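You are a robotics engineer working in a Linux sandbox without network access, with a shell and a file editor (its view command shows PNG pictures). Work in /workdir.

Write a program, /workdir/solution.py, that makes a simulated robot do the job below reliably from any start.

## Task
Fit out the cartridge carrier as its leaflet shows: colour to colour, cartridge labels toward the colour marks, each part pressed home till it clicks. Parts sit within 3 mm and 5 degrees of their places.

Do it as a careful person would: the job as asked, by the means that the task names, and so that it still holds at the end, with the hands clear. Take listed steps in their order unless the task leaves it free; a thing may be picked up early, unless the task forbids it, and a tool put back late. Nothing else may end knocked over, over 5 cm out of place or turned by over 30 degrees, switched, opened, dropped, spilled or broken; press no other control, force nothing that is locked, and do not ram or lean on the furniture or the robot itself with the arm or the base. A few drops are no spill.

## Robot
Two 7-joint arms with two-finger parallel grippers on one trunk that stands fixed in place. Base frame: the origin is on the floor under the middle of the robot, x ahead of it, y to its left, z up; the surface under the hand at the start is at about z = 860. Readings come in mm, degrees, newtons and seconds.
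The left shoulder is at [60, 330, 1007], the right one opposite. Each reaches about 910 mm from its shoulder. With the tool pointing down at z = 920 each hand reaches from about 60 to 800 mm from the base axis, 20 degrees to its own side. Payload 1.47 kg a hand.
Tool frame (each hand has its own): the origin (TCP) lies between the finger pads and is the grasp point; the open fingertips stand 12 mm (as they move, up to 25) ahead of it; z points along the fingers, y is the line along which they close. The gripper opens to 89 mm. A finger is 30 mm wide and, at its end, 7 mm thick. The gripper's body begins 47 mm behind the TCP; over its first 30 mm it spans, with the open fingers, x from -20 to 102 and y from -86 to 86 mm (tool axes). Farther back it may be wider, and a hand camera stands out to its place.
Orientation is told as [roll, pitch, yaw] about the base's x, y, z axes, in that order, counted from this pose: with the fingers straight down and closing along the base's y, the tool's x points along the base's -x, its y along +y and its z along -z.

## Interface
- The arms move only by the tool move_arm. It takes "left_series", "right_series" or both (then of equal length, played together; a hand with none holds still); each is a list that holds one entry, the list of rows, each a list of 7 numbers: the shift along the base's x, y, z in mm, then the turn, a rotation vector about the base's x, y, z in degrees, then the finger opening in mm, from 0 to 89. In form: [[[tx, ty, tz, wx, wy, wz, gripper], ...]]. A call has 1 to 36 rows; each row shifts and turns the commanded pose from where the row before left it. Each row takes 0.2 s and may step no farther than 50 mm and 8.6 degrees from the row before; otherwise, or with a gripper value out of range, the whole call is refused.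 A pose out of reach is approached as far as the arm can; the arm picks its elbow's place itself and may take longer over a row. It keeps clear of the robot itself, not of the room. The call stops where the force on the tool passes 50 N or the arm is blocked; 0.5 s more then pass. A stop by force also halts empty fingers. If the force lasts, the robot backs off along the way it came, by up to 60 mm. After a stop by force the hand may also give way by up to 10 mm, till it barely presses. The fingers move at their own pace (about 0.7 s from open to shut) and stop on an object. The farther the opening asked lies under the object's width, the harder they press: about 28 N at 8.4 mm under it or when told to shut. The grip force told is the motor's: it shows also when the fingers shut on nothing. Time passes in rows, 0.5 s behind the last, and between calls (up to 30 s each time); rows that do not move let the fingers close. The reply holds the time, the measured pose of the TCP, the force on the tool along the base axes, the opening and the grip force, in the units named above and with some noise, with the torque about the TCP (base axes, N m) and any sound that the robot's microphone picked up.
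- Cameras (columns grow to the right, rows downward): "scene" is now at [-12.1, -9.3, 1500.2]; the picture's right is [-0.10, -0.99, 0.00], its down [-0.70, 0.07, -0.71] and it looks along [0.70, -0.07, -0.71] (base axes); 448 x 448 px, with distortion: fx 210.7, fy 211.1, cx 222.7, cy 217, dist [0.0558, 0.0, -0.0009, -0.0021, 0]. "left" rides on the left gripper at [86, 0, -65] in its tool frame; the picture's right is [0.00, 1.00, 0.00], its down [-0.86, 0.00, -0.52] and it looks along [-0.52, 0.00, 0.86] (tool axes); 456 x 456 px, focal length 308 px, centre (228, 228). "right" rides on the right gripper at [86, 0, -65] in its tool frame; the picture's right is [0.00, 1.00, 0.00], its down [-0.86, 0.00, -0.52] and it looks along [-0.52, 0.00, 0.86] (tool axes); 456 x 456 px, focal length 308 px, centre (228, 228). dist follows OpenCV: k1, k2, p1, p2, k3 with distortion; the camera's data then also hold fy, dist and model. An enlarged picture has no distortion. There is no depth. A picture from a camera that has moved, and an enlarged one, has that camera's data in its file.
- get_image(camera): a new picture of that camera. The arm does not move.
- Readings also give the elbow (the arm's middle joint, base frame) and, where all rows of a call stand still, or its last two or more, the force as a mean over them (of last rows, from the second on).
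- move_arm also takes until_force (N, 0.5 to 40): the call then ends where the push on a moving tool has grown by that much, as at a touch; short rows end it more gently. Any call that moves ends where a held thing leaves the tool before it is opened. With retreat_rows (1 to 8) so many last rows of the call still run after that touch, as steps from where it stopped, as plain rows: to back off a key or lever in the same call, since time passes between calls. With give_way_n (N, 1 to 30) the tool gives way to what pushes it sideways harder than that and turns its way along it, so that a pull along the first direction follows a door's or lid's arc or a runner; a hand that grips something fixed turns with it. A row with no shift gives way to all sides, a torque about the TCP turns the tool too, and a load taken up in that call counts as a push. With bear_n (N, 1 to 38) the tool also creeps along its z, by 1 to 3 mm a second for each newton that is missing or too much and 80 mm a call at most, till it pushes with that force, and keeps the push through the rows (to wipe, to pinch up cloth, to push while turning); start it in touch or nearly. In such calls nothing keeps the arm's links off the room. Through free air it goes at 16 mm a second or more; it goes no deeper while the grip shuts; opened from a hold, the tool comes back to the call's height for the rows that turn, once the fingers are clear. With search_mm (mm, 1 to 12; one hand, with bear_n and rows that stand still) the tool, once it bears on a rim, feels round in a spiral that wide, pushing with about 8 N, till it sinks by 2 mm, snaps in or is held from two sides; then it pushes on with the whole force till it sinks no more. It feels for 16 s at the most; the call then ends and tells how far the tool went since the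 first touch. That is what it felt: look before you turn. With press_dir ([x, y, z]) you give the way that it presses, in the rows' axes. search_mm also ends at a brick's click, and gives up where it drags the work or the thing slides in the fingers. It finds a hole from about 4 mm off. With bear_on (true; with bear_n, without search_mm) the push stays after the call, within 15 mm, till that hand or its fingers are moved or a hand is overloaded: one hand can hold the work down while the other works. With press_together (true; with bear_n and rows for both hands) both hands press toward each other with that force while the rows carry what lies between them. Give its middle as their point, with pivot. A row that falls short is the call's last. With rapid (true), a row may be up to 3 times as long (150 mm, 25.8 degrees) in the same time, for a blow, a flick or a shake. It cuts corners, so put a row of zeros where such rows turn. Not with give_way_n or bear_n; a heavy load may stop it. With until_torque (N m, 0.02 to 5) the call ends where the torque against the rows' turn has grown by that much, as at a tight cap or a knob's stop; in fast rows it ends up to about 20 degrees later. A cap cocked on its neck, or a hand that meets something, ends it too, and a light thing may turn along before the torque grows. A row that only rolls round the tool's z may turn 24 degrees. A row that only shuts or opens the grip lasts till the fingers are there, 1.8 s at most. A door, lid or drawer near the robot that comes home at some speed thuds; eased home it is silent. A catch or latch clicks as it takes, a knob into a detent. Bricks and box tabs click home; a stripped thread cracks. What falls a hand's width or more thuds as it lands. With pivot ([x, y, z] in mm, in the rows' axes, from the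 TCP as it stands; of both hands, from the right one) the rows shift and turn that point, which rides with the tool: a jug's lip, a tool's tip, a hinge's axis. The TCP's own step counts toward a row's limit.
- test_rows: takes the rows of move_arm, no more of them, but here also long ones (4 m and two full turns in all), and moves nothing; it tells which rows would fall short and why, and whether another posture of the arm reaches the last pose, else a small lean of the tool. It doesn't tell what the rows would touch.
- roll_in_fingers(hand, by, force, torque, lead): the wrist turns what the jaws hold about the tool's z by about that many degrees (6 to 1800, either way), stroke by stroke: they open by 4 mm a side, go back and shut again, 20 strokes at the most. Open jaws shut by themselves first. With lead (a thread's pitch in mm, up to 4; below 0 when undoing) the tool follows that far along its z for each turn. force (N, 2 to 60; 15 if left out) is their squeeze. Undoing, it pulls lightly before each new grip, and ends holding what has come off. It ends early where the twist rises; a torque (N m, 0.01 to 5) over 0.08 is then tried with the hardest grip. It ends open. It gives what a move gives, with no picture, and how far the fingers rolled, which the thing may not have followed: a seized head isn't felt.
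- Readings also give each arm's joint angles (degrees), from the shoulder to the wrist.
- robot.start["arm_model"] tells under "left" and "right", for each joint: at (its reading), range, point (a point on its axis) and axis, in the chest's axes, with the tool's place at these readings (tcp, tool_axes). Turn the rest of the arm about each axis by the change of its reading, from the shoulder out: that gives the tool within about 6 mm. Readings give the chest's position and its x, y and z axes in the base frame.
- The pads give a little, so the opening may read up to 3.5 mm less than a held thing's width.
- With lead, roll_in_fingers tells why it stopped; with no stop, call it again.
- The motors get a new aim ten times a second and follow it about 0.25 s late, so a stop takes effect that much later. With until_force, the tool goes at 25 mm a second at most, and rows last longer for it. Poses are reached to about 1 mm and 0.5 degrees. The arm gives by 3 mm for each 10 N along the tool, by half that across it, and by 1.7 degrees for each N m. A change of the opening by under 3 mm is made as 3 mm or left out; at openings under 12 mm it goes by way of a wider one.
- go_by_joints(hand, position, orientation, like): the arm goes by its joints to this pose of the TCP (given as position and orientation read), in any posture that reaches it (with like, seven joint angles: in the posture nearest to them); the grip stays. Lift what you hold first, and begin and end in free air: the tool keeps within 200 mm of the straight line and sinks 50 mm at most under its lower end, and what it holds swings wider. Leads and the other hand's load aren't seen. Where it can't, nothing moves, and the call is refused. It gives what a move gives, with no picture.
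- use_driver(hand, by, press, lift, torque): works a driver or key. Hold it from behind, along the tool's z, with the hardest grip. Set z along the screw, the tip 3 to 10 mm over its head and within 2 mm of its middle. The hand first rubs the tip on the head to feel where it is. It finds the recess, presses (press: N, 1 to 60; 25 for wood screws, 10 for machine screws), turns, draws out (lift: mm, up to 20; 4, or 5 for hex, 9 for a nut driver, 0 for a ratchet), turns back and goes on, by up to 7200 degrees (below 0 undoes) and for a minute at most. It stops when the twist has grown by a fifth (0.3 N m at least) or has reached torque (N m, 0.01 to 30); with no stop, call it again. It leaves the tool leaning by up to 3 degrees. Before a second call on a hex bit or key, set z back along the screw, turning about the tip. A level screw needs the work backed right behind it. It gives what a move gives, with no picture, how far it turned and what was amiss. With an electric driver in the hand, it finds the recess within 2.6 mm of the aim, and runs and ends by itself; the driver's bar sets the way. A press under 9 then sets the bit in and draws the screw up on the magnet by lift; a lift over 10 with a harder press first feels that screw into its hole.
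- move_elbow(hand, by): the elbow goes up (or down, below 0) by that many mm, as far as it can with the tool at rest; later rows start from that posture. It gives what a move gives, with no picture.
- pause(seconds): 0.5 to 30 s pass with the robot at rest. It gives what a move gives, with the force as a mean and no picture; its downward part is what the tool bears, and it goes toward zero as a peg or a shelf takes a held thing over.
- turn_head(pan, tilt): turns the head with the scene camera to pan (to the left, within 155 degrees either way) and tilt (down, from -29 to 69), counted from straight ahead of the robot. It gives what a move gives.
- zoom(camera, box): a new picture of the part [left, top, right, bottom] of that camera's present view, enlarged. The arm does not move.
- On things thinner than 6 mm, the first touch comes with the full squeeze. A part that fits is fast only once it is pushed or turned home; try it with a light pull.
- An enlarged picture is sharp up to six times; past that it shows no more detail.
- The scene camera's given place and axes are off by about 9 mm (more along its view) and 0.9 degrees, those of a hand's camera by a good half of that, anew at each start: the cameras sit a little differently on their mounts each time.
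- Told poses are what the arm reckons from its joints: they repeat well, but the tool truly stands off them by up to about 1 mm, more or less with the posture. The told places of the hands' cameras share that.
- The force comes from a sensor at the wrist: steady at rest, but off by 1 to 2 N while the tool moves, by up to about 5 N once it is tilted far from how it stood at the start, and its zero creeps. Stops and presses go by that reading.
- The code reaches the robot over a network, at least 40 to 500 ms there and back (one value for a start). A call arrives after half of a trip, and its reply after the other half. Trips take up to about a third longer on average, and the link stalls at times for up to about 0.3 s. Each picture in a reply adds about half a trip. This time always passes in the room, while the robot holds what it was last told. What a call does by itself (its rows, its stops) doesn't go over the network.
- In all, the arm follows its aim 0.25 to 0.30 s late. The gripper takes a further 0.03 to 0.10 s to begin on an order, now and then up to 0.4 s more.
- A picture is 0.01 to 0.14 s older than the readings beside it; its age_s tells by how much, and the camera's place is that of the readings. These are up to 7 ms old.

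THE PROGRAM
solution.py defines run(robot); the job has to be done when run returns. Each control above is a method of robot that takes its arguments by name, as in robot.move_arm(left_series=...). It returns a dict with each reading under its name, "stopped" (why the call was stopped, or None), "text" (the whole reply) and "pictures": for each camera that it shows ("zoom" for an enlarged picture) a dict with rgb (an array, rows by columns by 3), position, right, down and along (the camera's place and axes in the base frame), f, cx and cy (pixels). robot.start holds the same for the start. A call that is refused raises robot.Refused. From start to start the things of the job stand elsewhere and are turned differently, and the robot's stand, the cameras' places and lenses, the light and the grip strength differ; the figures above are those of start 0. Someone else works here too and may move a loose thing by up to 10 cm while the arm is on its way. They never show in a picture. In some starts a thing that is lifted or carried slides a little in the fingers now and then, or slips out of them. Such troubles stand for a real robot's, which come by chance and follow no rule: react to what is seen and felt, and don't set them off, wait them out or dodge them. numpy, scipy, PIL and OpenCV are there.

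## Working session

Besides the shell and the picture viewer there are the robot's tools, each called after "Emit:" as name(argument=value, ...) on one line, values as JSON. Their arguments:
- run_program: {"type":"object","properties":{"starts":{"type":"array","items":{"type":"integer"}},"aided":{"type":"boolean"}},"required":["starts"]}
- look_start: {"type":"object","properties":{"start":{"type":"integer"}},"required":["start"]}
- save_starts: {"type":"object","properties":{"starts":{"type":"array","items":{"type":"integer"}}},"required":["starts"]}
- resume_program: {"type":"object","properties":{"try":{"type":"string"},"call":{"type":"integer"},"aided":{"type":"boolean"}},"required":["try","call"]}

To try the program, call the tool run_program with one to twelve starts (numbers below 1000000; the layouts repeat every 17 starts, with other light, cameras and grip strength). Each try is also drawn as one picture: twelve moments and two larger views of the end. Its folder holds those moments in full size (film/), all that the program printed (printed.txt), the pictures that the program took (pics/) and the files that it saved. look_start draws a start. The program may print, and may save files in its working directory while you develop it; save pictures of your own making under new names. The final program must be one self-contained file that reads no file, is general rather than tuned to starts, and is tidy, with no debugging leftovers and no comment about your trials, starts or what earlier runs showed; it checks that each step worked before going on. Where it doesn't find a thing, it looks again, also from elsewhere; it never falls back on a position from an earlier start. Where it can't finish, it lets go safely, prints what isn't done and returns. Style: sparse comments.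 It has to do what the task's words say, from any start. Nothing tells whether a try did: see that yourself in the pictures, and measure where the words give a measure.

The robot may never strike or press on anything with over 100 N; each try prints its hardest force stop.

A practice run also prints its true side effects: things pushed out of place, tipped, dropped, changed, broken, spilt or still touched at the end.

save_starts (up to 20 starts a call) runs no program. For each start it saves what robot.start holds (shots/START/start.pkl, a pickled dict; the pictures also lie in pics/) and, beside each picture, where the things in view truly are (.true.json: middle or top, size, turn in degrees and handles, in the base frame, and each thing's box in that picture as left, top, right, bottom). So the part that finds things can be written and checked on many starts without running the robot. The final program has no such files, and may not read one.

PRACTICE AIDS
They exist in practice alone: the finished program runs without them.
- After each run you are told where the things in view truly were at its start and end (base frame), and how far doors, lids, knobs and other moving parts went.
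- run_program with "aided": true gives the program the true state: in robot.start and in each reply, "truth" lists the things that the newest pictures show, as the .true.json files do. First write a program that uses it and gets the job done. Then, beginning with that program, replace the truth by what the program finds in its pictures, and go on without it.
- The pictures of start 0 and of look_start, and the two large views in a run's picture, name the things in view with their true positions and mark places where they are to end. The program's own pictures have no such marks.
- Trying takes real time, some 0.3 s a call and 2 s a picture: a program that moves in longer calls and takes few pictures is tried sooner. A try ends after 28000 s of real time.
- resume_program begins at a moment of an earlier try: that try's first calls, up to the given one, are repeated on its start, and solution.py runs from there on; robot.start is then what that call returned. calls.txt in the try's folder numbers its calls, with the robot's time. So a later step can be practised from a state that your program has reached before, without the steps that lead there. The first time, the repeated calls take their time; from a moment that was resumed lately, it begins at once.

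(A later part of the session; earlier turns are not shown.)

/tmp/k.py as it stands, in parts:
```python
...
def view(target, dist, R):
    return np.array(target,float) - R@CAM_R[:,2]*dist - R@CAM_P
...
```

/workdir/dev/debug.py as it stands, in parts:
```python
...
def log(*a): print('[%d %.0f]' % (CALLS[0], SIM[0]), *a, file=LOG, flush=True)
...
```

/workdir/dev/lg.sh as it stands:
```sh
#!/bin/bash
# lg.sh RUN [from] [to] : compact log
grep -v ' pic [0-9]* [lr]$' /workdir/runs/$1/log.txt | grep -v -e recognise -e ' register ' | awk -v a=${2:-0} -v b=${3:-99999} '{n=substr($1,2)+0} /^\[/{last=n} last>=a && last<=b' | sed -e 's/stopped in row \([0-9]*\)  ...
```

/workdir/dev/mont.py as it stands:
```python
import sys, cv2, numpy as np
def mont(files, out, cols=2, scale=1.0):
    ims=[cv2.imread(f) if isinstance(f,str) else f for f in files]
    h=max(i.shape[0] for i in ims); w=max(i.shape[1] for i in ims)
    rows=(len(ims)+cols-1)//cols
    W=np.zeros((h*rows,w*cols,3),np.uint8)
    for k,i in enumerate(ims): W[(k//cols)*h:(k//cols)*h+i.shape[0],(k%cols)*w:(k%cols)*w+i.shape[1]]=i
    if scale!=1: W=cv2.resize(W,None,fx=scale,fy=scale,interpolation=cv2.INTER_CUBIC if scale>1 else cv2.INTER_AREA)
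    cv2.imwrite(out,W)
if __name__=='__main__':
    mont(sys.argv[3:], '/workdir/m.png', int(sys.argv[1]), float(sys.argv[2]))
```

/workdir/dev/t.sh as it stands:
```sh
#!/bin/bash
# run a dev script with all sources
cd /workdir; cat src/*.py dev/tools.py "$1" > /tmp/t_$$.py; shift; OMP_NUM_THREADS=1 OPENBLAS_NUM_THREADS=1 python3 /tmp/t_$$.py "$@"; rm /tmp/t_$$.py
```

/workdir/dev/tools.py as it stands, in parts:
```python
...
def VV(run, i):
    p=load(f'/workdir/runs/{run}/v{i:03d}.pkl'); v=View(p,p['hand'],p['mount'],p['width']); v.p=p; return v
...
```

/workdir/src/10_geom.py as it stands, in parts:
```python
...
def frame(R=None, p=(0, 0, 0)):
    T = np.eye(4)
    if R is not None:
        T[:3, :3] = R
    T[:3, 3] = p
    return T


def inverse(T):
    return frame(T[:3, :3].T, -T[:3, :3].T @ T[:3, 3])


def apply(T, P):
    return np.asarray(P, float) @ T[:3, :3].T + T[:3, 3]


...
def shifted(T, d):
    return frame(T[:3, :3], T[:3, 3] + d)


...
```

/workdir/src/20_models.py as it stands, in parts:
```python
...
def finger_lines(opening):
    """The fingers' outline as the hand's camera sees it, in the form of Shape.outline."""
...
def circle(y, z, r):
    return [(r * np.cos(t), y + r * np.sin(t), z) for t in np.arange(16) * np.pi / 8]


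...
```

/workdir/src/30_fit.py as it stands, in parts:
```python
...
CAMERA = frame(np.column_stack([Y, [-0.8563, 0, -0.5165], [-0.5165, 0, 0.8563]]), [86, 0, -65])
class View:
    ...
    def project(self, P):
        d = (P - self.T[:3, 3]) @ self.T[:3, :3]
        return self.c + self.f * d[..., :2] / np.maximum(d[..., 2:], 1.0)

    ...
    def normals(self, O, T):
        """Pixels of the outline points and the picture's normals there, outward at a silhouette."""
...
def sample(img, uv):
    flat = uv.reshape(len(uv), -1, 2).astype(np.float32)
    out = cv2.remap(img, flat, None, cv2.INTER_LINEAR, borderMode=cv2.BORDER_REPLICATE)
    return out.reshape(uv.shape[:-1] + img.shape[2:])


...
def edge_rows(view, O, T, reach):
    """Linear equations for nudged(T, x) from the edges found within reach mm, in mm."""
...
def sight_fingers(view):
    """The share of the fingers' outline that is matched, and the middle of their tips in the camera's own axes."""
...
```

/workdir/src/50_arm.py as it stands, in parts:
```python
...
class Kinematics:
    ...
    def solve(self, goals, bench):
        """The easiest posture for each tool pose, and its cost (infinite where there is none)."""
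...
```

View /workdir/m.png

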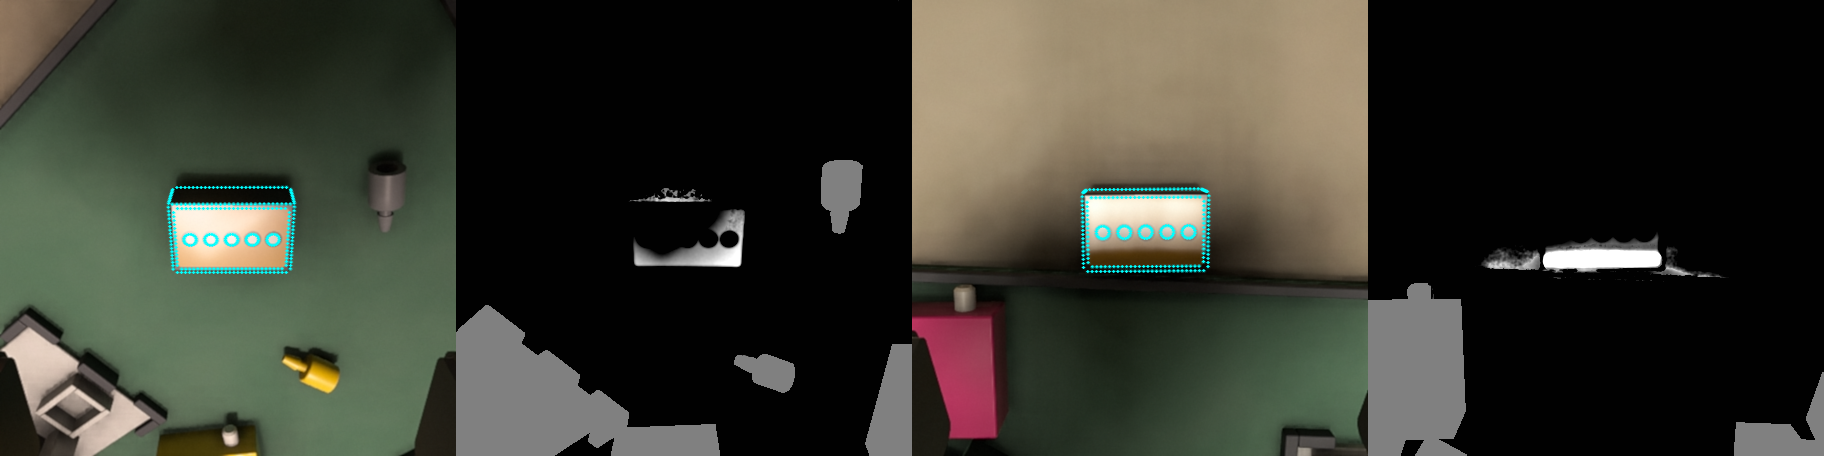

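```bash
cd /workdir; for s in 0 6 4 8 14 2; do echo == $s; grep -e TROUBLE -e SLIP -e REFUSED -e Trace -e drag -e blocker runs/014_start$s/log.txt | cut -c1-150 | sed -e 's/^\[\([0-9]*\) [0-9]*\]/\1/' | head -24; done
```

```text
== 0
153 TROUBLE in pick the grip missed
549   blocker pink connector -> None
549 drag pink connector
565   blocker pink connector -> None
565 drag pink connector
581   blocker pink connector -> None
581 drag pink connector
597   blocker pink connector -> None
597 drag pink connector
613   blocker pink connector -> None
613 drag pink connector
629   blocker pink connector -> None
629 drag pink connector
787 TROUBLE in insert it does not go home
834 TROUBLE in insert it does not go home
== 6
104   SLIP orange sensor fit part at [ 561.6 -171.5  942.5] tool y [-0.98, -0.18, 0.0] z [-0.0, 0.01, -1.0] secs since grip 4.1
104 TROUBLE in travel it slipped out of the fingers
527   blocker blue connector -> None
527 drag blue connector
630   SLIP yellow connector stand part at [ 552.3 -302.3  912.1] tool y [-0.88, 0.1, 0.46] z [-0.39, -0.68, -0.62] secs since grip 8.2
630 TROUBLE in travel it slipped out of the fingers
== 4
104   SLIP orange sensor stand part at [ 465.3 -259.5  911. ] tool y [0.56, 0.81, -0.16] z [-0.77, 0.44, -0.46] secs since grip 8.1
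104 TROUBLE in travel it slipped out of the fingers
== 8
189 TROUBLE in pick it is not where it was
201 TROUBLE in pick it is not where it was
210 TROUBLE in pick it is not where it was
222 TROUBLE in pick it is not where it was
234 TROUBLE in pick it is not where it was
243 TROUBLE in pick it is not where it was
255 TROUBLE in pick it is not where it was
267 TROUBLE in pick it is not where it was
276 TROUBLE in pick it is not where it was
288 TROUBLE in pick it is not where it was
== 14
75 TROUBLE in locate it is not to be found
98 TROUBLE in locate it is not to be found
130 TROUBLE in locate it is not to be found
153 TROUBLE in locate it is not to be found
179 TROUBLE in locate it is not to be found
202 TROUBLE in locate it is not to be found
234 TROUBLE in locate it is not to be found
260 TROUBLE in locate it is not to be found
283 TROUBLE in locate it is not to be found
312 TROUBLE in locate it is not to be found
== 2
14 Traceback (most recent call last):
```

```bash
cd /workdir; W=150 dev/lg.sh 014_start0 545 660 | head -50; echo; W=180 dev/lg.sh 014_start0 740 900 | grep -v 'fit carrier' | head -70
```

```text
[549 1272] inspect pink connector True pic 125 [ 456.4 -118.6 866.1] [-0.8, 0.6, -0.1] true-est [-1.4 -1.4 -0.1] tilt 94/94
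[549 1272] blocker pink connector -> None
[549 1272] drag pink connector
[552 1284] move r uf3 [ 462.6 -123.4 897.7] F [-0.3 -1.3 0.7] w 0.0 | TOUCH
[554 1289] locate pink connector
[557 1293] inspect pink connector False pic 126 [433.3 -99.4 866.1] [-0.8, 0.6, -0.1] true-est [ 21.7 -17.6 -0.1] tilt 94/94
[561 1301] search pink connector -> 0.80
[565 1311] inspect pink connector True pic 130 [ 456.6 -116.3 866. ] [-0.8, 0.6, -0.1] true-est [-1.6 -0.7 -0. ] tilt 94/93
[565 1311] blocker pink connector -> None
[565 1311] drag pink connector
[568 1322] move r uf3 [ 463.7 -121.2 897.9] F [-0.2 -0.7 0.6] w 0.0 | TOUCH
[570 1327] locate pink connector
[573 1331] inspect pink connector False pic 131 [432.7 -98.3 866. ] [-0.8, 0.6, -0.1] true-est [ 24.3 -20.7 -0. ] tilt 94/93
[577 1339] search pink connector -> 0.82
[581 1349] inspect pink connector True pic 135 [ 458.3 -117.5 865.7] [-0.8, 0.5, -0.1] true-est [-1.3 -1.5 0.3] tilt 94/93
[581 1349] blocker pink connector -> None
[581 1349] drag pink connector
[584 1361] move r uf3 [ 465.1 -121.9 897.9] F [-0.2 -0.7 0.4] w 0.0 | TOUCH
[586 1366] locate pink connector
[589 1370] inspect pink connector False pic 136 [ 433.3 -101.1 865.7] [-0.8, 0.5, -0.1] true-est [ 23.7 -18.9 0.3] tilt 94/93
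[593 1378] search pink connector -> 0.86
[597 1388] inspect pink connector True pic 140 [ 458.4 -118.8 866.7] [-0.9, 0.4, -0.1] true-est [-1.4 -1.2 -0.7] tilt 94/94
[597 1388] blocker pink connector -> None
[597 1388] drag pink connector
[600 1399] move r uf3 [ 464.8 -122. 898. ] F [-0.2 -0.7 0.6] w 0.0 | TOUCH
[602 1404] locate pink connector
[605 1408] inspect pink connector False pic 141 [ 431. -106.7 866.7] [-0.9, 0.4, -0.1] true-est [ 26. -13.3 -0.7] tilt 94/94
[609 1416] search pink connector -> 0.80
[613 1425] inspect pink connector True pic 145 [ 458.1 -119. 866. ] [-0.9, 0.3, -0.1] true-est [-1.1 -1. -0. ] tilt 94/94
[613 1425] blocker pink connector -> None
[613 1425] drag pink connector
[616 1437] move r uf3 [ 466. -121.4 897.7] F [-0.3 -0.7 0.4] w 0.0 | TOUCH
[618 1442] locate pink connector
[621 1446] inspect pink connector False pic 146 [ 429.7 -109.5 866. ] [-0.9, 0.3, -0.1] true-est [ 27.3 -11.5 -0. ] tilt 94/94
[625 1453] search pink connector -> 0.74
[629 1462] inspect pink connector True pic 150 [ 458.5 -120. 866.1] [-1.0, 0.2, -0.1] true-est [-1.5 -1. -0.1] tilt 94/94
[629 1462] blocker pink connector -> None
[629 1462] drag pink connector
[632 1475] move r uf3 [ 465.9 -121.4 897.9] F [ 0.1 -0.8 1.1] w 0.0 | TOUCH
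[634 1480] locate pink connector
[637 1483] inspect pink connector False pic 151 [ 429. -114.6 866.1] [-1.0, 0.2, -0.1] true-est [29. -7.4 -0.1] tilt 94/94
[641 1491] search pink connector -> 0.74
[645 1500] inspect pink connector True pic 155 [ 459.2 -121.2 865.9] [-1.0, 0.1, -0.1] true-est [-1.2 -0.8 0.1] tilt 94/94
[645 1500] choose_place -> (T[561.1 67. 894. ] z[-0.46, -0.79, -0.41], [-0.2 0.8 0.4 1.3 0.8 1.6 -2.2], [552.4 52. 865.8])
[645 1500] pick <stand pink connector left w13 o27 at [ 451.1 -120.6 886.9] lean 6 yaw -4>
[654 1525] put_down <stand pink connector left w13 o27 at [ 451.1 -120.6 886.9] lean 6 yaw -4> T[561.1 67. 894. ] z[-0.46, -0.79, -0.41] [-0.2 0.8 0.4
[656 1530] held pic 157 0.51 [-0. 0. -1.4] [-0. -0.2 -0.2] true-est [-2. -2.5 -0.6] tilt 22/21
[658 1535] move l uf3 [560.5 65.8 895.1] F [0.8 0.3 0.9] w 12.7 | TOUCH
[660 1538] locate pink connector

[740 1702] held pic 174 0.31 [-0.9 0.5 -1.6] [ 0.7 -0.4 0. ] true-est [-0.3 -1.3 -0.2] tilt 2/0
[742 1704] move r {} [ 630. -148. 987.5] F [-0.8 -0.3 0.1] w 12.7 | 
[743 1705] move r uf6 [ 632.2 -146.5 968.7] F [-0.9 -0.6 0.1] w 12.7 | 
[744 1706] move r uf3 [ 630.7 -147.6 965.3] F [-1.8 -0.6 0.3] w 12.7 | TOUCH
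[745 1710] move r search22 [ 630.5 -147.7 956.8] F [-1.6 -0.3 0.2] w 12.7 | the right tool went since the first touch: [-1.0, -0.7, -7.8] heard: snap stopped in row 3 (right hand):
[745 1710] PRESS yellow connector True off goal [-0.6 -0.3 1.2 0.4 -0.3 -0.1]
[746 1711] move r {} [ 631.3 -147.6 956.9] F [-1.6 -0.3 2.2] w 16.7 | 
[747 1712] move r {} [ 631. -147.6 984.4] F [-0.9 -0.5 -0.3] w 16.7 | 
[747 1712] locate white bar
[752 1723] inspect white bar True pic 177 [519.3 -98.7 871.8] [0.0, -0.0, 1.0] true-est [-1.3 -1.3 0.2] tilt 0/0
[752 1723] pick <fit white bar right w14 o28 at [ 519.3 -105.2 897.8] lean 0 yaw -90>
[760 1736] insert <fit white bar right w14 o28 at [ 519.3 -105.2 897.8] lean 0 yaw -90>
[761 1743] move r {} [604.7 -92.8 993. ] F [-0.8 -0.4 -0.2] w 14.1 | 
[762 1743] held pic 179 0.61 [-0.7 0.1 -0.6] [0.1 1.3 0.1] true-est [-1. -1.3 -1.4] tilt 1/1
[764 1745] move r {} [605.5 -92.4 992.7] F [-0.7 -0.3 -0.1] w 14.1 | 
[765 1746] move r uf6 [605.1 -94.1 976.7] F [-1. -0.4 -0.2] w 14.1 | 
[766 1748] move r uf3 [605.4 -93.3 971.4] F [-0.7 -0.4 -0.3] w 14.1 | TOUCH
[767 1765] move r search22 [600.4 -92.1 964.6] F [ 1.7 -1.3 5.7] w 14.1 | the right tool went since the first touch: [-4.5, 1.0, 0.0]
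[768 1782] move r search28 [599. -93.6 964. ] F [ 5.8 -1.2 8.7] w 14.8 | the right tool went since the first touch: [-1.4, -1.5, -0.7]
[768 1782] PRESS white bar False off goal [-6.1 -0.1 1.8 -0.3 -1.6 -1.9]
[769 1783] move r {} [594.3 -91.5 983.4] F [-0.8 -0.5 -0.7] w 14.4 | 
[770 1785] move r {} [604.4 -93. 992. ] F [-0.9 -0.3 -0.6] w 14.4 | 
[771 1785] held pic 181 0.58 [-0.5 0.2 -0.6] [ 0.1 -0.1 -0.2] true-est [-0. -2.6 -0.6] tilt 4/0
[773 1786] move r {} [604.7 -93.9 992.1] F [-0.8 -0.3 -0.7] w 14.4 | 
[774 1788] move r uf6 [604.8 -93.7 974.7] F [-0.8 -0.3 -0.4] w 14.4 | 
[775 1789] move r uf3 [605.1 -93.6 973.5] F [-1.2 0. 0.6] w 14.4 | TOUCH
[776 1806] move r search22 [606.4 -92.9 965.8] F [-0.9 -0.4 0.9] w 14.1 | the right tool went since the first touch: [0.6, 0.9, -7.4] stopped in row 3 (right hand): it sank and bea
[777 1824] move r search28 [608.6 -94.1 961.1] F [ 2.7 -0.2 6.6] w 14.1 | the right tool went since the first touch: [2.1, -1.3, -4.6]
[777 1824] PRESS white bar False off goal [ 3.8 -0.4 0.1 2. -1. 4.4]
[778 1825] move r {} [605.9 -94.2 983.5] F [-1. -0.4 -0.9] w 14.1 | 
[779 1826] move r {} [604.6 -93.8 991.8] F [-0.7 -0.2 -0.4] w 14.1 | 
[780 1826] held pic 183 0.57 [-0.1 -0.2 -0.8] [-0.1 2.6 0.1] true-est [-1.2 -2.3 -0.4] tilt 2/3
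[782 1828] move r {} [605.1 -94.6 992.5] F [-0.9 -0.1 -0.5] w 14.1 | 
[783 1829] move r uf6 [604.4 -95.9 974.1] F [-0.7 -0.2 -0.3] w 14.1 | 
[784 1831] move r uf3 [604.8 -95.1 969.8] F [-0.7 -0.1 -0.4] w 14.1 | TOUCH
[785 1848] move r search22 [598.9 -94.4 962.8] F [ 6.3 -3.6 8.8] w 14.4 | the right tool went since the first touch: [-5.5, 0.5, 0.1]
[786 1865] move r search28 [604.6 -94.7 960.9] F [4.2 2.7 5.4] w 15.2 | the right tool went since the first touch: [5.4, -0.4, -1.9]
[786 1865] PRESS white bar False off goal [ 0.1 0.8 -0. 0.1 -0.1 -2.9]
[787 1866] move r {} [601.1 -96. 984.9] F [-0.7 -0.1 -0.5] w 14.1 | 
[787 1866] TROUBLE in insert it does not go home
[787 1866] recover
[787 1866] choose_place -> (T[586. 114.9 895.8] z[-0.03, 0.05, -1.0], [0.7 0.9 0. 0.6 0.1 1.6 1.7], [587.6 111.8 865.8])
[787 1866] put_down <shift white bar right w14 o28 at [ 519.3 -105.2 897.8] lean 0 yaw -90> T[586. 114.9 895.8] z[-0.03, 0.05, -1.0] [0.7 0.9 0. 0.6 0.1 1.6 1.7] [587.6 111.8 865.8
[789 1870] held pic 185 0.65 [-0.5 0.1 -0.8] [ 0.1 -0.8 -0. ] true-est [ 0.9 -2. 0.3] tilt 2/0
[791 1875] move r uf3 [586.5 115. 896.1] F [-0.7 0.1 0.6] w 14.1 | TOUCH
[793 1878] locate white bar
[798 1894] inspect white bar True pic 187 [588.8 110.7 871.8] [0.0, 0.0, 1.0] true-est [ 0.2 -0.7 0.2] tilt 0/0
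[798 1894] pick <fit white bar right w14 o28 at [592.1 105.1 897.8] lean 0 yaw -60>
[807 1915] insert <fit white bar right w14 o28 at [592.1 105.1 897.8] lean 0 yaw -60>
[808 1923] move r {} [604.2 -91.4 995.1] F [-0.9 -0.1 -0.4] w 14.1 | 
[809 1923] held pic 189 0.61 [-0.3 0.1 -0.3] [0. 0.4 0.4] true-est [-0.2 -1.8 -0.1] tilt 1/0
[811 1925] move r {} [604.5 -93. 994.6] F [-1.2 -0.5 -0.8] w 14.1 | 
[812 1926] move r uf6 [604.7 -92.8 978.7] F [-1. -0.3 -0.3] w 14.1 | 
[813 1928] move r uf3 [604.4 -92.6 965.9] F [-1.1 -0.4 0.5] w 14.1 | TOUCH
[814 1946] move r search22 [600.9 -91.4 965.3] F [ 0.4 -3.2 8.4] w 14.1 | the right tool went since the first touch: [-3.6, 1.0, -0.1]
[815 1962] move r search28 [605.2 -91.6 964.1] F [-4.2 -1.7 4.5] w 14.1 | the right tool went since the first touch: [4.2, -0.1, -0.9]
[815 1962] PRESS white bar False off goal [ 0.8 1.3 0.4 0.3 -0.3 -0.1]
[816 1964] move r {} [605.6 -90.9 991.1] F [-1.3 0. -0.4] w 14.1 | 
[817 1965] move r {} [604.6 -92.4 993.1] F [-0.9 -0.3 -0.6] w 14.1 | 
[818 1965] held pic 191 0.58 [-0.1 0. -0.5] [-0. 0.5 0.1] true-est [-1.1 -1.7 0.4] tilt 1/0
[820 1967] move r {} [605.7 -93.1 992.4] F [-0.9 -0.4 -0.6] w 14.1 | 
[821 1968] move r uf6 [604.5 -92. 977.3] F [-1. -0.4 -0.8] w 14.1 | 
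[822 1971] move r uf3 [604.9 -92.3 965. ] F [-2.5 -0.1 0.6] w 14.1 | TOUCH
[823 1988] move r search22 [600.7 -93.4 964.1] F [5.8 1.8 6.1] w 14.1 | the right tool went since the first touch: [-4.4, -1.3, -0.1]
[824 2005] move r search28 [602.3 -90.8 963. ] F [ 0. -3.7 8.7] w 14.1 | the right tool went since the first touch: [1.5, 2.4, -1.1]
[824 2005] PRESS white bar False off goal [-2.8 1.6 -0.7 -0.4 -1.5 1.1]
[825 2006] move r {} [599.1 -87.7 986.3] F [-0.8 -0.1 -0.6] w 14.1 | 
[826 2008] move r {} [605. -92.5 993.5] F [-0.8 -0.1 -0.7] w 14.1 | 
[827 2008] held pic 193 0.59 [-0. 0. -1.9] [-0. 0.5 0.2] true-est [-0.5 -2.6 0.1] tilt 0/0
[829 2010] move r {} [604.9 -92.9 993. ] F [-0.5 -0.1 -0.8] w 14.1 | 
```

```bash
cd /workdir; W=260 dev/lg.sh 014_start0 850 900 | grep -e search -e PRESS -e uf3; echo; for s in 0 6 4 8; do grep -B1 PRESS runs/014_start$s/log.txt | grep -v -e '^--' | paste - - | grep True | sed -e 's/.*first touch: \(\[[^]]*\]\)/\1/' -e 's/stopped in row . (right hand)://' -e 's/; the comm[^\t]*//' -e 's/\[[0-9]* [0-9]*\]//' -e 's/  */ /g' | cut -c1-190 ; done | head -40
```

```text
[863 2118] move r uf3 [603.9 -92.2 965.1] F [-0.3 0.2 0.5] w 14.1 | TOUCH
[864 2122] move r search22 [603.9 -91.9 962.5] F [-0.6 0.1 0.7] w 14.1 | the right tool went since the first touch: [-0.1, -0.1, -2.0] heard: snap stopped in row 3 (right hand): it sank and bears again, or is held from two sides
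[864 2122] PRESS white bar True off goal [-0.3 0.6 0.7 -0.9 -0.1 -0.3]

[-1.6, -0.5, -0.3] heard: snap it sank and bears again, or is held from two sides	 PRESS amber head True off goal [-1.3 -0.6 1. 0.2 -2.5 -0. ]
[-0.8, -0.3, -6.9] heard: snap it sank and bears again, or is held from two sides	 PRESS orange sensor True off goal [-0.9 -0.6 1. 0.3 -0.2 -0. ]
[-0.6, -0.6, -12.3] heard: snap it sank and bears again, or is held from two sides	 PRESS black cartridge True off goal [-0.8 -0.3 -0.2 0.4 -0.2 0.3]
[-0.3, -0.3, -12.7] heard: snap it sank and bears again, or is held from two sides	 PRESS grey cartridge True off goal [-0.5 -1.1 0.9 0.6 -0.3 0.3]
[-0.9, -1.2, -17.6] heard: snap it sank and bears again, or is held from two sides	 PRESS blue cartridge True off goal [-0.9 -0.7 0.4 0.2 -0.1 -0.2]
[-1.1, -0.6, -17.9] heard: snap it sank and bears again, or is held from two sides	 PRESS pink cartridge True off goal [-1. -0.2 0.3 0.9 0. 0.2]
[-0.6, -0.3, -17.4] heard: snap it sank and bears again, or is held from two sides	 PRESS yellow cartridge True off goal [-1. -0.7 0.4 0.9 -0.3 -0.2]
[-1.3, 1.8, -8.2] heard: snap it sank and bears again, or is held from two sides	 PRESS black connector True off goal [-0.4 1.2 -0. -0.2 -0.4 -0.1]
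[-0.2, -0.8, -7.4] heard: snap it sank and bears again, or is held from two sides	 PRESS grey connector True off goal [-0.4 -0.5 -0.5 0.6 -0.5 -0. ]
[-0.3, -0.1, -6.3] heard: snap it sank and bears again, or is held from two sides	 PRESS blue connector True off goal [-0.8 0.4 0.3 0.3 -0.8 0.2]
[-0.2, -0.3, -6.2] heard: snap it sank and bears again, or is held from two sides	 PRESS pink connector True off goal [-0.4 0.6 0.1 0.6 -0.2 -0.1]
[-1.0, -0.7, -7.8] heard: snap it sank and bears again, or is held from two sides	 PRESS yellow connector True off goal [-0.6 -0.3 1.2 0.4 -0.3 -0.1]
[-0.1, -0.1, -2.0] heard: snap it sank and bears again, or is held from two sides	 PRESS white bar True off goal [-0.3 0.6 0.7 -0.9 -0.1 -0.3]
[-1.8, -0.6, -1.0] heard: snap it sank and bears again, or is held from two sides	 PRESS amber head True off goal [-2.3 -0.1 0.1 0.2 -1.6 0.5]
[-0.8, 0.1, -7.6] heard: snap it sank and bears again, or is held from two sides	 PRESS orange sensor True off goal [-0.6 -0.1 0.6 0.3 -0.5 -0.2]
[0.2, -0.8, -12.3] heard: snap it sank and bears again, or is held from two sides	 PRESS black cartridge True off goal [ 0. 0.2 -0.3 0.9 -0.1 -0. ]
[-0.3, -0.5, -14.1] heard: snap it sank and bears again, or is held from two sides	 PRESS grey cartridge True off goal [-0.9 -0.8 0.3 0.7 -0.1 0.7]
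[-0.6, -0.5, -14.0] heard: snap it sank and bears again, or is held from two sides	 PRESS blue cartridge True off goal [-1.2 -0.6 0.5 0.3 -0.4 1. ]
[-1.1, -0.8, -17.7] heard: snap it sank and bears again, or is held from two sides	 PRESS pink cartridge True off goal [-0.6 -0.7 0.2 0.7 -0. -0.3]
[-0.3, -0.3, -12.1] heard: snap it sank and bears again, or is held from two sides	 PRESS yellow cartridge True off goal [-0.8 -0.8 0.4 0.7 -0.1 0.5]
[0.0, -0.3, -6.8] heard: snap it sank and bears again, or is held from two sides	 PRESS black connector True off goal [ 0.1 -0.6 -0.1 0.7 -0.1 -0. ]
[-0.3, -0.6, -7.8] heard: snap it sank and bears again, or is held from two sides	 PRESS grey connector True off goal [-0.4 -0.5 -0.4 0.6 -0.4 -0. ]
[-0.1, 0.6, -6.2] heard: snap it sank and bears again, or is held from two sides	 PRESS blue connector True off goal [-0.3 1.1 0.6 0.5 -0.6 0.3]
[-0.1, -0.4, -7.0] heard: snap it sank and bears again, or is held from two sides	 PRESS pink connector True off goal [-0.3 -0.1 -0.7 0.5 -0.4 0.2]
[-0.1, 0.0, -6.2] heard: snap it sank and bears again, or is held from two sides	 PRESS yellow connector True off goal [-0.2 0.1 0.6 0.5 -0.3 0.1]
[-1.0, 2.1, -9.2] heard: snap it sank and bears again, or is held from two sides	 PRESS white bar True off goal [-0.5 2.1 -2. -0.6 -0.2 -0. ]
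[-0.6, 0.3, -3.3] heard: snap it sank and bears again, or is held from two sides	 PRESS amber head True off goal [-0.6 0.3 -0.4 0.2 -0.8 -0.1]
[-1.9, -0.4, -1.0] heard: snap it sank and bears again, or is held from two sides	 PRESS orange sensor True off goal [-1.7 0.1 0.6 0.6 -1.3 0.3]
[0.2, 0.2, -12.1] heard: snap it sank and bears again, or is held from two sides	 PRESS black cartridge True off goal [-0.2 1.7 -1.1 0.6 -0.1 0.3]
[-0.1, -0.7, -14.1] heard: snap it sank and bears again, or is held from two sides	 PRESS grey cartridge True off goal [-0.3 -0.7 -1.9 0.7 0.1 0.1]
[0.0, -0.1, -12.4] heard: snap it sank and bears again, or is held from two sides	 PRESS blue cartridge True off goal [-0. 0.2 0.7 0.3 0.1 0.8]
[-0.1, -0.7, -12.0] heard: snap it sank and bears again, or is held from two sides	 PRESS pink cartridge True off goal [-0.4 -0.3 -0.1 1.1 -0.2 0.2]
[-1.1, -1.2, -1.2] heard: snap it sank and bears again, or is held from two sides	 PRESS amber head True off goal [-0.7 -0.7 0.2 0.5 -1.2 -0.1]
[-0.8, -0.4, -7.1] heard: snap it sank and bears again, or is held from two sides	 PRESS orange sensor True off goal [-0.4 -0.8 0.9 -0.3 -0.2 -0.7]
[-0.8, -0.2, -17.5] heard: snap it sank and bears again, or is held from two sides	 PRESS black cartridge True off goal [-0.6 -0.1 -0.3 0.3 0.1 0.5]
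```

```bash
cd /workdir; W=200 dev/lg.sh 014_start0 140 160 | grep -v 'move r {}'; echo; W=190 dev/lg.sh 014_start4 380 2000 | grep -e inspect -e pick -e TROUBLE -e Trace -e held| tail -22; echo;  W=190 dev/lg.sh 014_start8 170 205; W=190 dev/lg.sh 014_start14 40 80 | grep -v -e connector -e cartridge; grep -v ' pic ' runs/014_start2/log.txt | head -8 | cut -c1-200
```

```text
[142 352] search black cartridge -> 0.71
[146 361] inspect black cartridge True pic 41 [ 512.8 -368.2 878.8] [-0.9, 0.5, -0.0] true-est [ 2.6 -4.8 0.2] tilt 90/90
[146 361] choose_place -> (T[ 515.6 -345.5 901.4] z[-0.0, -0.91, -0.42], [ 0.7 0.4 -0.2 1.9 -0.9 1.6 2.4], [ 515.6 -367.9 865.8])
[146 361] pick <stand black cartridge right w50 o64 at [ 501.2 -361.1 901.2] lean 25 yaw -31>
[153 382] TROUBLE in pick the grip missed
[153 382] recover
[155 384] locate black cartridge
[160 398] inspect black cartridge True pic 44 [ 519.2 -368. 878.8] [-0.5, -0.9, -0.0] true-est [-4.1 1.4 0.2] tilt 90/90
[160 398] choose_place -> (T[ 515.6 -345.5 901.4] z[-0.0, -0.91, -0.42], [ 0.7 0.4 -0.2 1.9 -0.9 1.6 2.4], [ 515.6 -367.9 865.8])
[160 398] pick <stand black cartridge right w50 o64 at [ 512.1 -379.6 901.2] lean 25 yaw 59>

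[431 1054] held pic 97 0.55 [-0.1 -0.4 -0.4] [ 0.8 0.3 -0. ] true-est [-2. -0.4 0.3] tilt 1/1
[440 1070] inspect yellow cartridge True pic 99 [538.2 160.4 888.4] [-0.0, -0.0, 1.0] true-est [-1.2 -0.4 -0.4] tilt 0/0
[440 1070] pick <shift yellow cartridge left w50 o64 at [538.2 160.4 913.1] lean 0 yaw 149>
[450 1089] held pic 101 0.54 [-0.7 -0.2 0.2] [0.4 1.8 0.2] true-est [-1.5 0. 0.6] tilt 1/2
[459 1104] inspect yellow cartridge True pic 103 [538.2 159.3 888.4] [-0.0, -0.0, 1.0] true-est [-1.2 -0.3 -0.4] tilt 0/0
[459 1104] pick <shift yellow cartridge left w50 o64 at [538.2 159.3 913.1] lean 0 yaw 149>
[469 1124] held pic 105 0.56 [-0. -0.3 -0.4] [0.3 0.7 0.1] true-est [-1.7 -0. 0.3] tilt 0/0
[478 1139] inspect yellow cartridge True pic 107 [538.2 160.3 888.4] [-0.0, -0.0, 1.0] true-est [-1.2 -0.3 -0.4] tilt 0/0
[478 1139] pick <shift yellow cartridge left w50 o64 at [538.2 160.3 913.1] lean 0 yaw 149>
[488 1159] held pic 109 0.55 [-0.2 -0.3 -0.5] [0.2 0.2 0.2] true-est [-2.5 0.1 -0.7] tilt 1/0
[497 1175] inspect yellow cartridge True pic 111 [538.1 160.3 888.4] [-0.0, -0.0, 1.0] true-est [-1.1 -0.3 -0.4] tilt 0/0
[497 1175] pick <shift yellow cartridge left w50 o64 at [538.1 160.3 913.1] lean 0 yaw 149>
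[507 1196] held pic 113 0.55 [-1.1 0. 0.9] [0.3 1.8 0.2] true-est [-0.2 -0.7 0.7] tilt 0/2
[516 1213] inspect yellow cartridge True pic 115 [539.3 159.4 888.4] [-0.0, -0.0, 1.0] true-est [-1.3 -0.4 -0.4] tilt 0/0
[516 1213] pick <shift yellow cartridge left w50 o64 at [539.3 159.4 913.1] lean 0 yaw 149>
[526 1232] held pic 117 0.53 [-0.4 -0.5 -0.4] [ 0.3 -0.1 0.2] true-est [-2.4 -0.1 -0.7] tilt 1/1
[535 1249] inspect yellow cartridge True pic 119 [538.3 160. 888.4] [-0.0, -0.0, 1.0] true-est [-1.3 -0. -0.4] tilt 0/0
[535 1249] pick <shift yellow cartridge left w50 o64 at [538.3 160. 913.1] lean 0 yaw 149>
[545 1270] held pic 121 0.53 [-0.6 -0.3 -0.1] [ 0.6 0.4 -0. ] true-est [-2.3 0. 0.2] tilt 1/0
[554 1286] inspect yellow cartridge True pic 123 [537.5 160.6 888.4] [0.0, -0.0, 1.0] true-est [-1.5 0.4 -0.4] tilt 0/0
[554 1286] pick <shift yellow cartridge left w50 o64 at [537.5 160.6 913.1] lean 0 yaw 149>
[564 1307] held pic 125 0.55 [-0.4 -0.3 -0.4] [-0. -0.2 0.3] true-est [-1.8 0.2 0.1] tilt 1/0

[170 496] move r {} [566.2 -15.4 993.7] F [-0.3 1. 0. ] w 50.0 | 
[171 496] held pic 44 0.51 [0.7 0.1 1. ] [-0. -0.1 -0.1] true-est [-0.1 0.7 0.7] tilt 0/0
[172 496] fit carrier 0.57 [-0.07, -0.83, 0.41, 0.02, -0.14, 0.02]
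[173 499] move r {} [566.1 -14.3 993.5] F [-0.4 0.7 -0.2] w 50.0 | 
[174 502] move r uf6 [565.1 -15.2 959.4] F [-0.3 0.7 -0.1] w 50.0 | 
[175 504] move r uf3 [566. -14.7 953.1] F [-0.8 0.5 0.1] w 50.0 | TOUCH
[176 507] move r search22 [565.3 -15. 935.5] F [0.1 1.2 1.2] w 50.0 | the right tool went since the first touch: [-0.8, -0.2, -17.5] heard: snap stopped in row 3 (right hand): it sank and be
[176 507] PRESS black cartridge True off goal [-0.6 -0.1 -0.3 0.3 0.1 0.5]
[177 509] move r {} [565.3 -15.1 935.5] F [-0.5 0.6 0.4] w 54.0 | 
[178 511] move r {} [565.7 -14.4 993.1] F [-0.5 0.5 -0.3] w 54.0 | 
[178 511] locate grey cartridge
[182 525] by_joints right [ 677.1 -63.3 1024.1]
[186 534] inspect grey cartridge True pic 47 [698. -74.3 870.9] [-1.0, -0.0, 0.1] true-est [-0. 0.3 0.6] tilt 83/83
[186 534] choose_place -> (T[458.5 27.9 900.7] z[0.46, 0.79, -0.41], [ 1.2 0.6 -0.1 1.5 -0.8 1.7 2.3], [465.7 40.7 865.9])
[186 534] pick <stand grey cartridge left w50 o64 at [689.1 -73.9 887.7] lean 13 yaw 1>
[189 551] TROUBLE in pick it is not where it was
[189 551] recover
[190 554] move l {} [676.8 -73.1 986.9] F [ 0.1 -0.4 0.6] w 88.8 | left hand out of reach, approached as far as the arm can: row 3 (row 3: the arm is stretched; short by 14.0 mm and 0.0 degr
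[190 554] locate grey cartridge
[196 581] by_joints right [ 676.8 -102.6 1024.1]
[198 583] inspect grey cartridge True pic 50 [698. -74.3 870.9] [-1.0, -0.0, 0.1] true-est [-0. 0.4 0.6] tilt 83/83
[198 583] choose_place -> (T[458.7 28.4 900.6] z[0.46, 0.79, -0.41], [ 1.2 0.6 -0.1 1.5 -0.8 1.7 2.3], [465.7 40.7 865.9])
[198 583] pick <stand grey cartridge left w50 o64 at [689.2 -74.3 887.1] lean 12 yaw 1>
[201 602] TROUBLE in pick it is not where it was
[201 602] recover
[202 604] move l {} [677.5 -72.2 980.3] F [ 0. -0.5 0.3] w 88.8 | left hand out of reach, approached as far as the arm can: row 2 (row 2: the arm is stretched; short by 7.0 mm and 0.0 degree
[202 604] locate grey cartridge
[50 136] search white bar -> 0.85
[50 136] search amber head -> 0.25
[50 136] search orange sensor -> 0.68
[50 136] locate amber head
[50 136] survey
[63 183] by_joints left [ 330. 420. 1120.]
[75 215] search white bar -> 0.86
[75 215] search amber head -> 0.25
[75 215] search orange sensor -> 0.68
[75 215] TROUBLE in locate it is not to be found
[75 215] recover
[76 227] locate amber head
[76 227] survey
[4 14]   find_board -> ([574. -60. 866.], 0.00)
[8 22]   sight_fingers -> (0.32, [  1.   38.7 127.7])
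[8 22]   register -> (T[559.6 -79.3 849.6] z[0.05, -0.03, 1.0], 0.19)
[8 22]   register -> (T[567.4 -40.5 882.6] z[-0.0, 0.01, 1.0], 0.37)
[8 22]   register -> (T[567.3 -40.4 882.9] z[0.0, 0.0, 1.0], 0.44)
[11 29]   register -> (T[568.4 -34.6 881.2] z[0.0, -0.0, 1.0], 0.29)
[14 39]   register -> (T[560.3 -48.7 889.3] z[-0.01, 0.01, 1.0], 0.14)
[14 39] Traceback (most recent call last):
```

```bash
cd /workdir; ls runs/014_start1/pics runs/014_start2/pics | head -30; python3 dev/mont.py 4 1 $(ls runs/014_start1/pics/*.png | head -1) $(ls runs/014_start13/pics/*.png | head -1) $(ls runs/014_start2/pics/*.png | head -6)
```

```text
runs/014_start1/pics:
000_left.json
000_left.png
000_right.json
000_right.png
000_scene.json
000_scene.png
006_zoom.json
006_zoom.png
008_zoom.json
008_zoom.png
011_zoom.json
011_zoom.png
013_zoom.json
013_zoom.png

runs/014_start2/pics:
000_left.json
000_left.png
000_right.json
000_right.png
000_scene.json
000_scene.png
006_zoom.json
006_zoom.png
009_zoom.json
009_zoom.png
011_zoom.json
011_zoom.png
015_zoom.json
```

View /workdir/m.png

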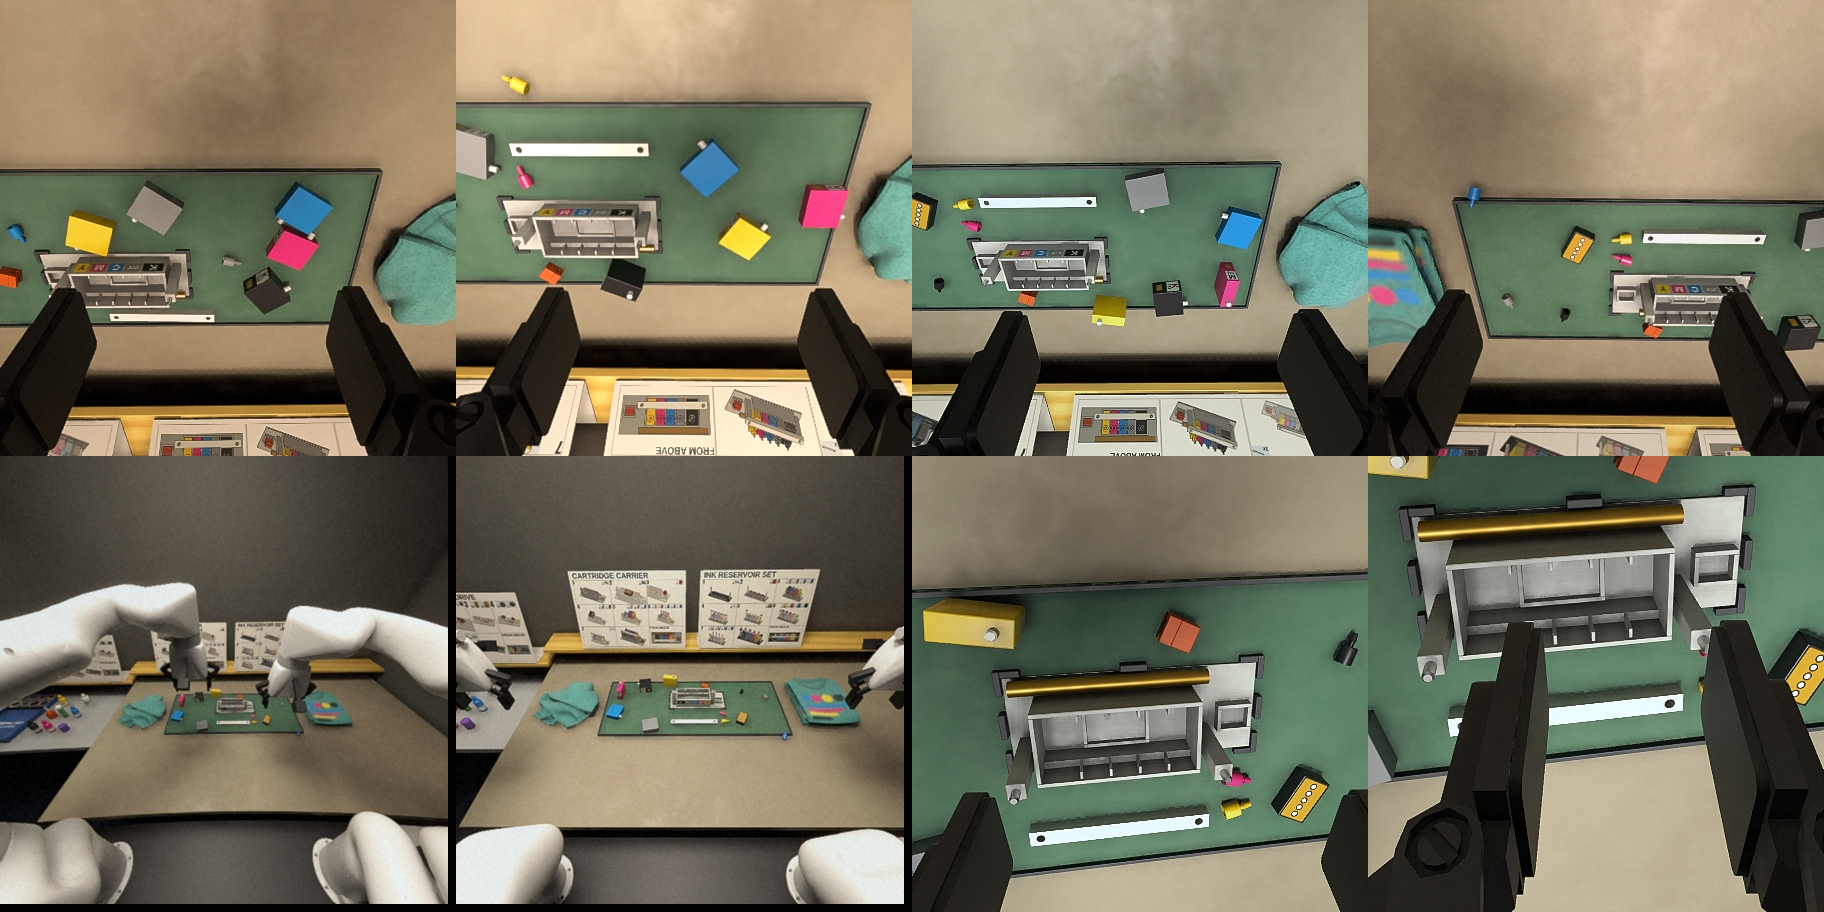

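```bash
cd /workdir; cat > /tmp/a.py <<'E'
def sight_fingers2(view):
    O = finger_lines(view.opening)
    img = cv2.GaussianBlur(np.log(view.img.mean(2) + 12), (0, 0), 2)
    aside = np.array([(a, b, 0) for a in np.arange(-16, 16.1, 0.7) for b in np.arange(-16, 16.1, 0.7)]) @ view.T[:3, :3].T
    tries = []
    for far in range(-30, 31, 3):
        T = view.T @ frame(None, far * Z) @ inverse(CAMERA)
        n = 3 * view.normals(O, T)[1]
        uv = view.project(apply(T, O[:, :3]) + aside[:, None])
        score = np.clip(sample(img, uv - n) - sample(img, uv + n), -0.3, 0.5).mean(1)
        tries.append((score.max(), shifted(T, aside[score.argmax()])))
    fits = []
    for s, T in sorted(tries, key=first, reverse=True)[:5]:
        for reach in (2, 1.5, 1.5, 1, 0.7, 0.5, 0.5):
            J, r, w = edge_rows(view, O, T, reach)
            J = J[:, :3]
            T = shifted(T, np.linalg.solve(J.T @ (J * w[:, None]) + 0.02 * np.eye(3), J.T @ (w * r)))
        fits.append((w.mean(), apply(inverse(view.T) @ T, 12 * Z)))
    return max(fits, key=first)
import os
ims=[]
for run in sorted(glob.glob('runs/01[24]_*')):
    run=run[5:]
    for i in (2,6):
        if not os.path.exists(f'runs/{run}/v{i:03d}.pkl'): continue
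        v=VV(run,i); v.T=v.told
        t=time.time(); a=sight_fingers(v); t1=time.time(); b=sight_fingers2(v)
        print(run,i,'%.2f'%a[0],a[1],'%.2f'%b[0],b[1],'%.2f %.2f'%(t1-t,time.time()-t1))
        if run=='014_start2':
            im=v.rgb[:,:,::-1].copy()
            T=v.T@frame(None,b[1]-apply(inverse(CAMERA),12*Z))@inverse(CAMERA)
            for u in v.project(apply(T,finger_lines(v.opening)[:,:3])): cv2.circle(im,(int(u[0]),int(u[1])),1,(255,255,0),-1)
            ims.append(im)
for s in (1,13):
    ims.append(cv2.imread(f'runs/014_start{s}/pics/006_zoom.png'))
mont(ims,'m.png',3)
E
dev/t.sh /tmp/a.py
```

```text
012_start10 2 0.59 [  5.61  34.75 102.06] 0.59 [  5.61  34.75 102.06] 0.45 0.90
012_start10 6 0.81 [  0.57  32.8  119.51] 0.81 [  0.57  32.8  119.5 ] 0.43 0.90
012_start4 2 0.75 [  2.8   33.87 121.16] 0.75 [  2.8   33.87 121.16] 0.47 0.88
012_start4 6 0.82 [ -0.76  30.64 107.43] 0.82 [ -0.76  30.64 107.43] 0.49 0.92
012_start6 2 0.57 [ -2.5   31.61 115.14] 0.56 [ -2.51  31.68 115.12] 0.63 0.96
012_start6 6 0.76 [ -0.75  33.1  102.46] 0.75 [ -0.75  33.1  102.46] 0.44 0.92
014_start0 2 0.83 [ -2.61  37.24 107.21] 0.83 [ -2.61  37.24 107.21] 0.41 1.12
014_start0 6 0.76 [ -0.93  30.15 111.21] 0.76 [ -0.93  30.15 111.21] 0.65 1.10
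014_start10 2 0.62 [  5.61  34.7  102.18] 0.60 [  5.6   34.82 101.99] 0.52 0.83
014_start10 6 0.82 [  0.58  32.8  119.53] 0.82 [  0.58  32.8  119.54] 0.44 0.93
014_start14 2 0.72 [ -0.96  32.12 119.22] 0.72 [ -0.96  32.12 119.22] 0.51 1.17
014_start14 6 0.64 [  0.42  34.91 111.16] 0.64 [  0.42  34.91 111.16] 0.56 1.11
014_start2 2 0.32 [  1.02  38.75 127.66] 0.59 [  6.84  38.97 109.98] 0.52 1.01
014_start4 2 0.75 [  2.8   33.89 121.2 ] 0.75 [  2.8   33.89 121.19] 0.45 0.93
014_start4 6 0.83 [ -0.77  30.62 107.5 ] 0.83 [ -0.77  30.62 107.5 ] 0.46 0.96
014_start5 2 0.62 [  0.07  33.67 114.2 ] 0.61 [  0.07  33.68 114.18] 0.44 0.88
014_start5 6 0.81 [ -1.88  27.32 109.96] 0.81 [ -1.88  27.32 109.96] 0.46 0.94
014_start6 2 0.56 [ -2.51  31.72 115.04] 0.56 [ -2.51  31.72 115.04] 0.43 0.96
014_start6 6 0.79 [ -0.75  33.11 102.49] 0.79 [ -0.75  33.11 102.49] 0.50 1.01
014_start8 2 0.69 [ -1.25  33.57 101.78] 0.69 [ -1.25  33.57 101.79] 0.48 1.01
014_start8 6 0.48 [ -0.8   32.58 113.91] 0.45 [ -0.82  32.39 114.1 ] 0.53 1.12
```

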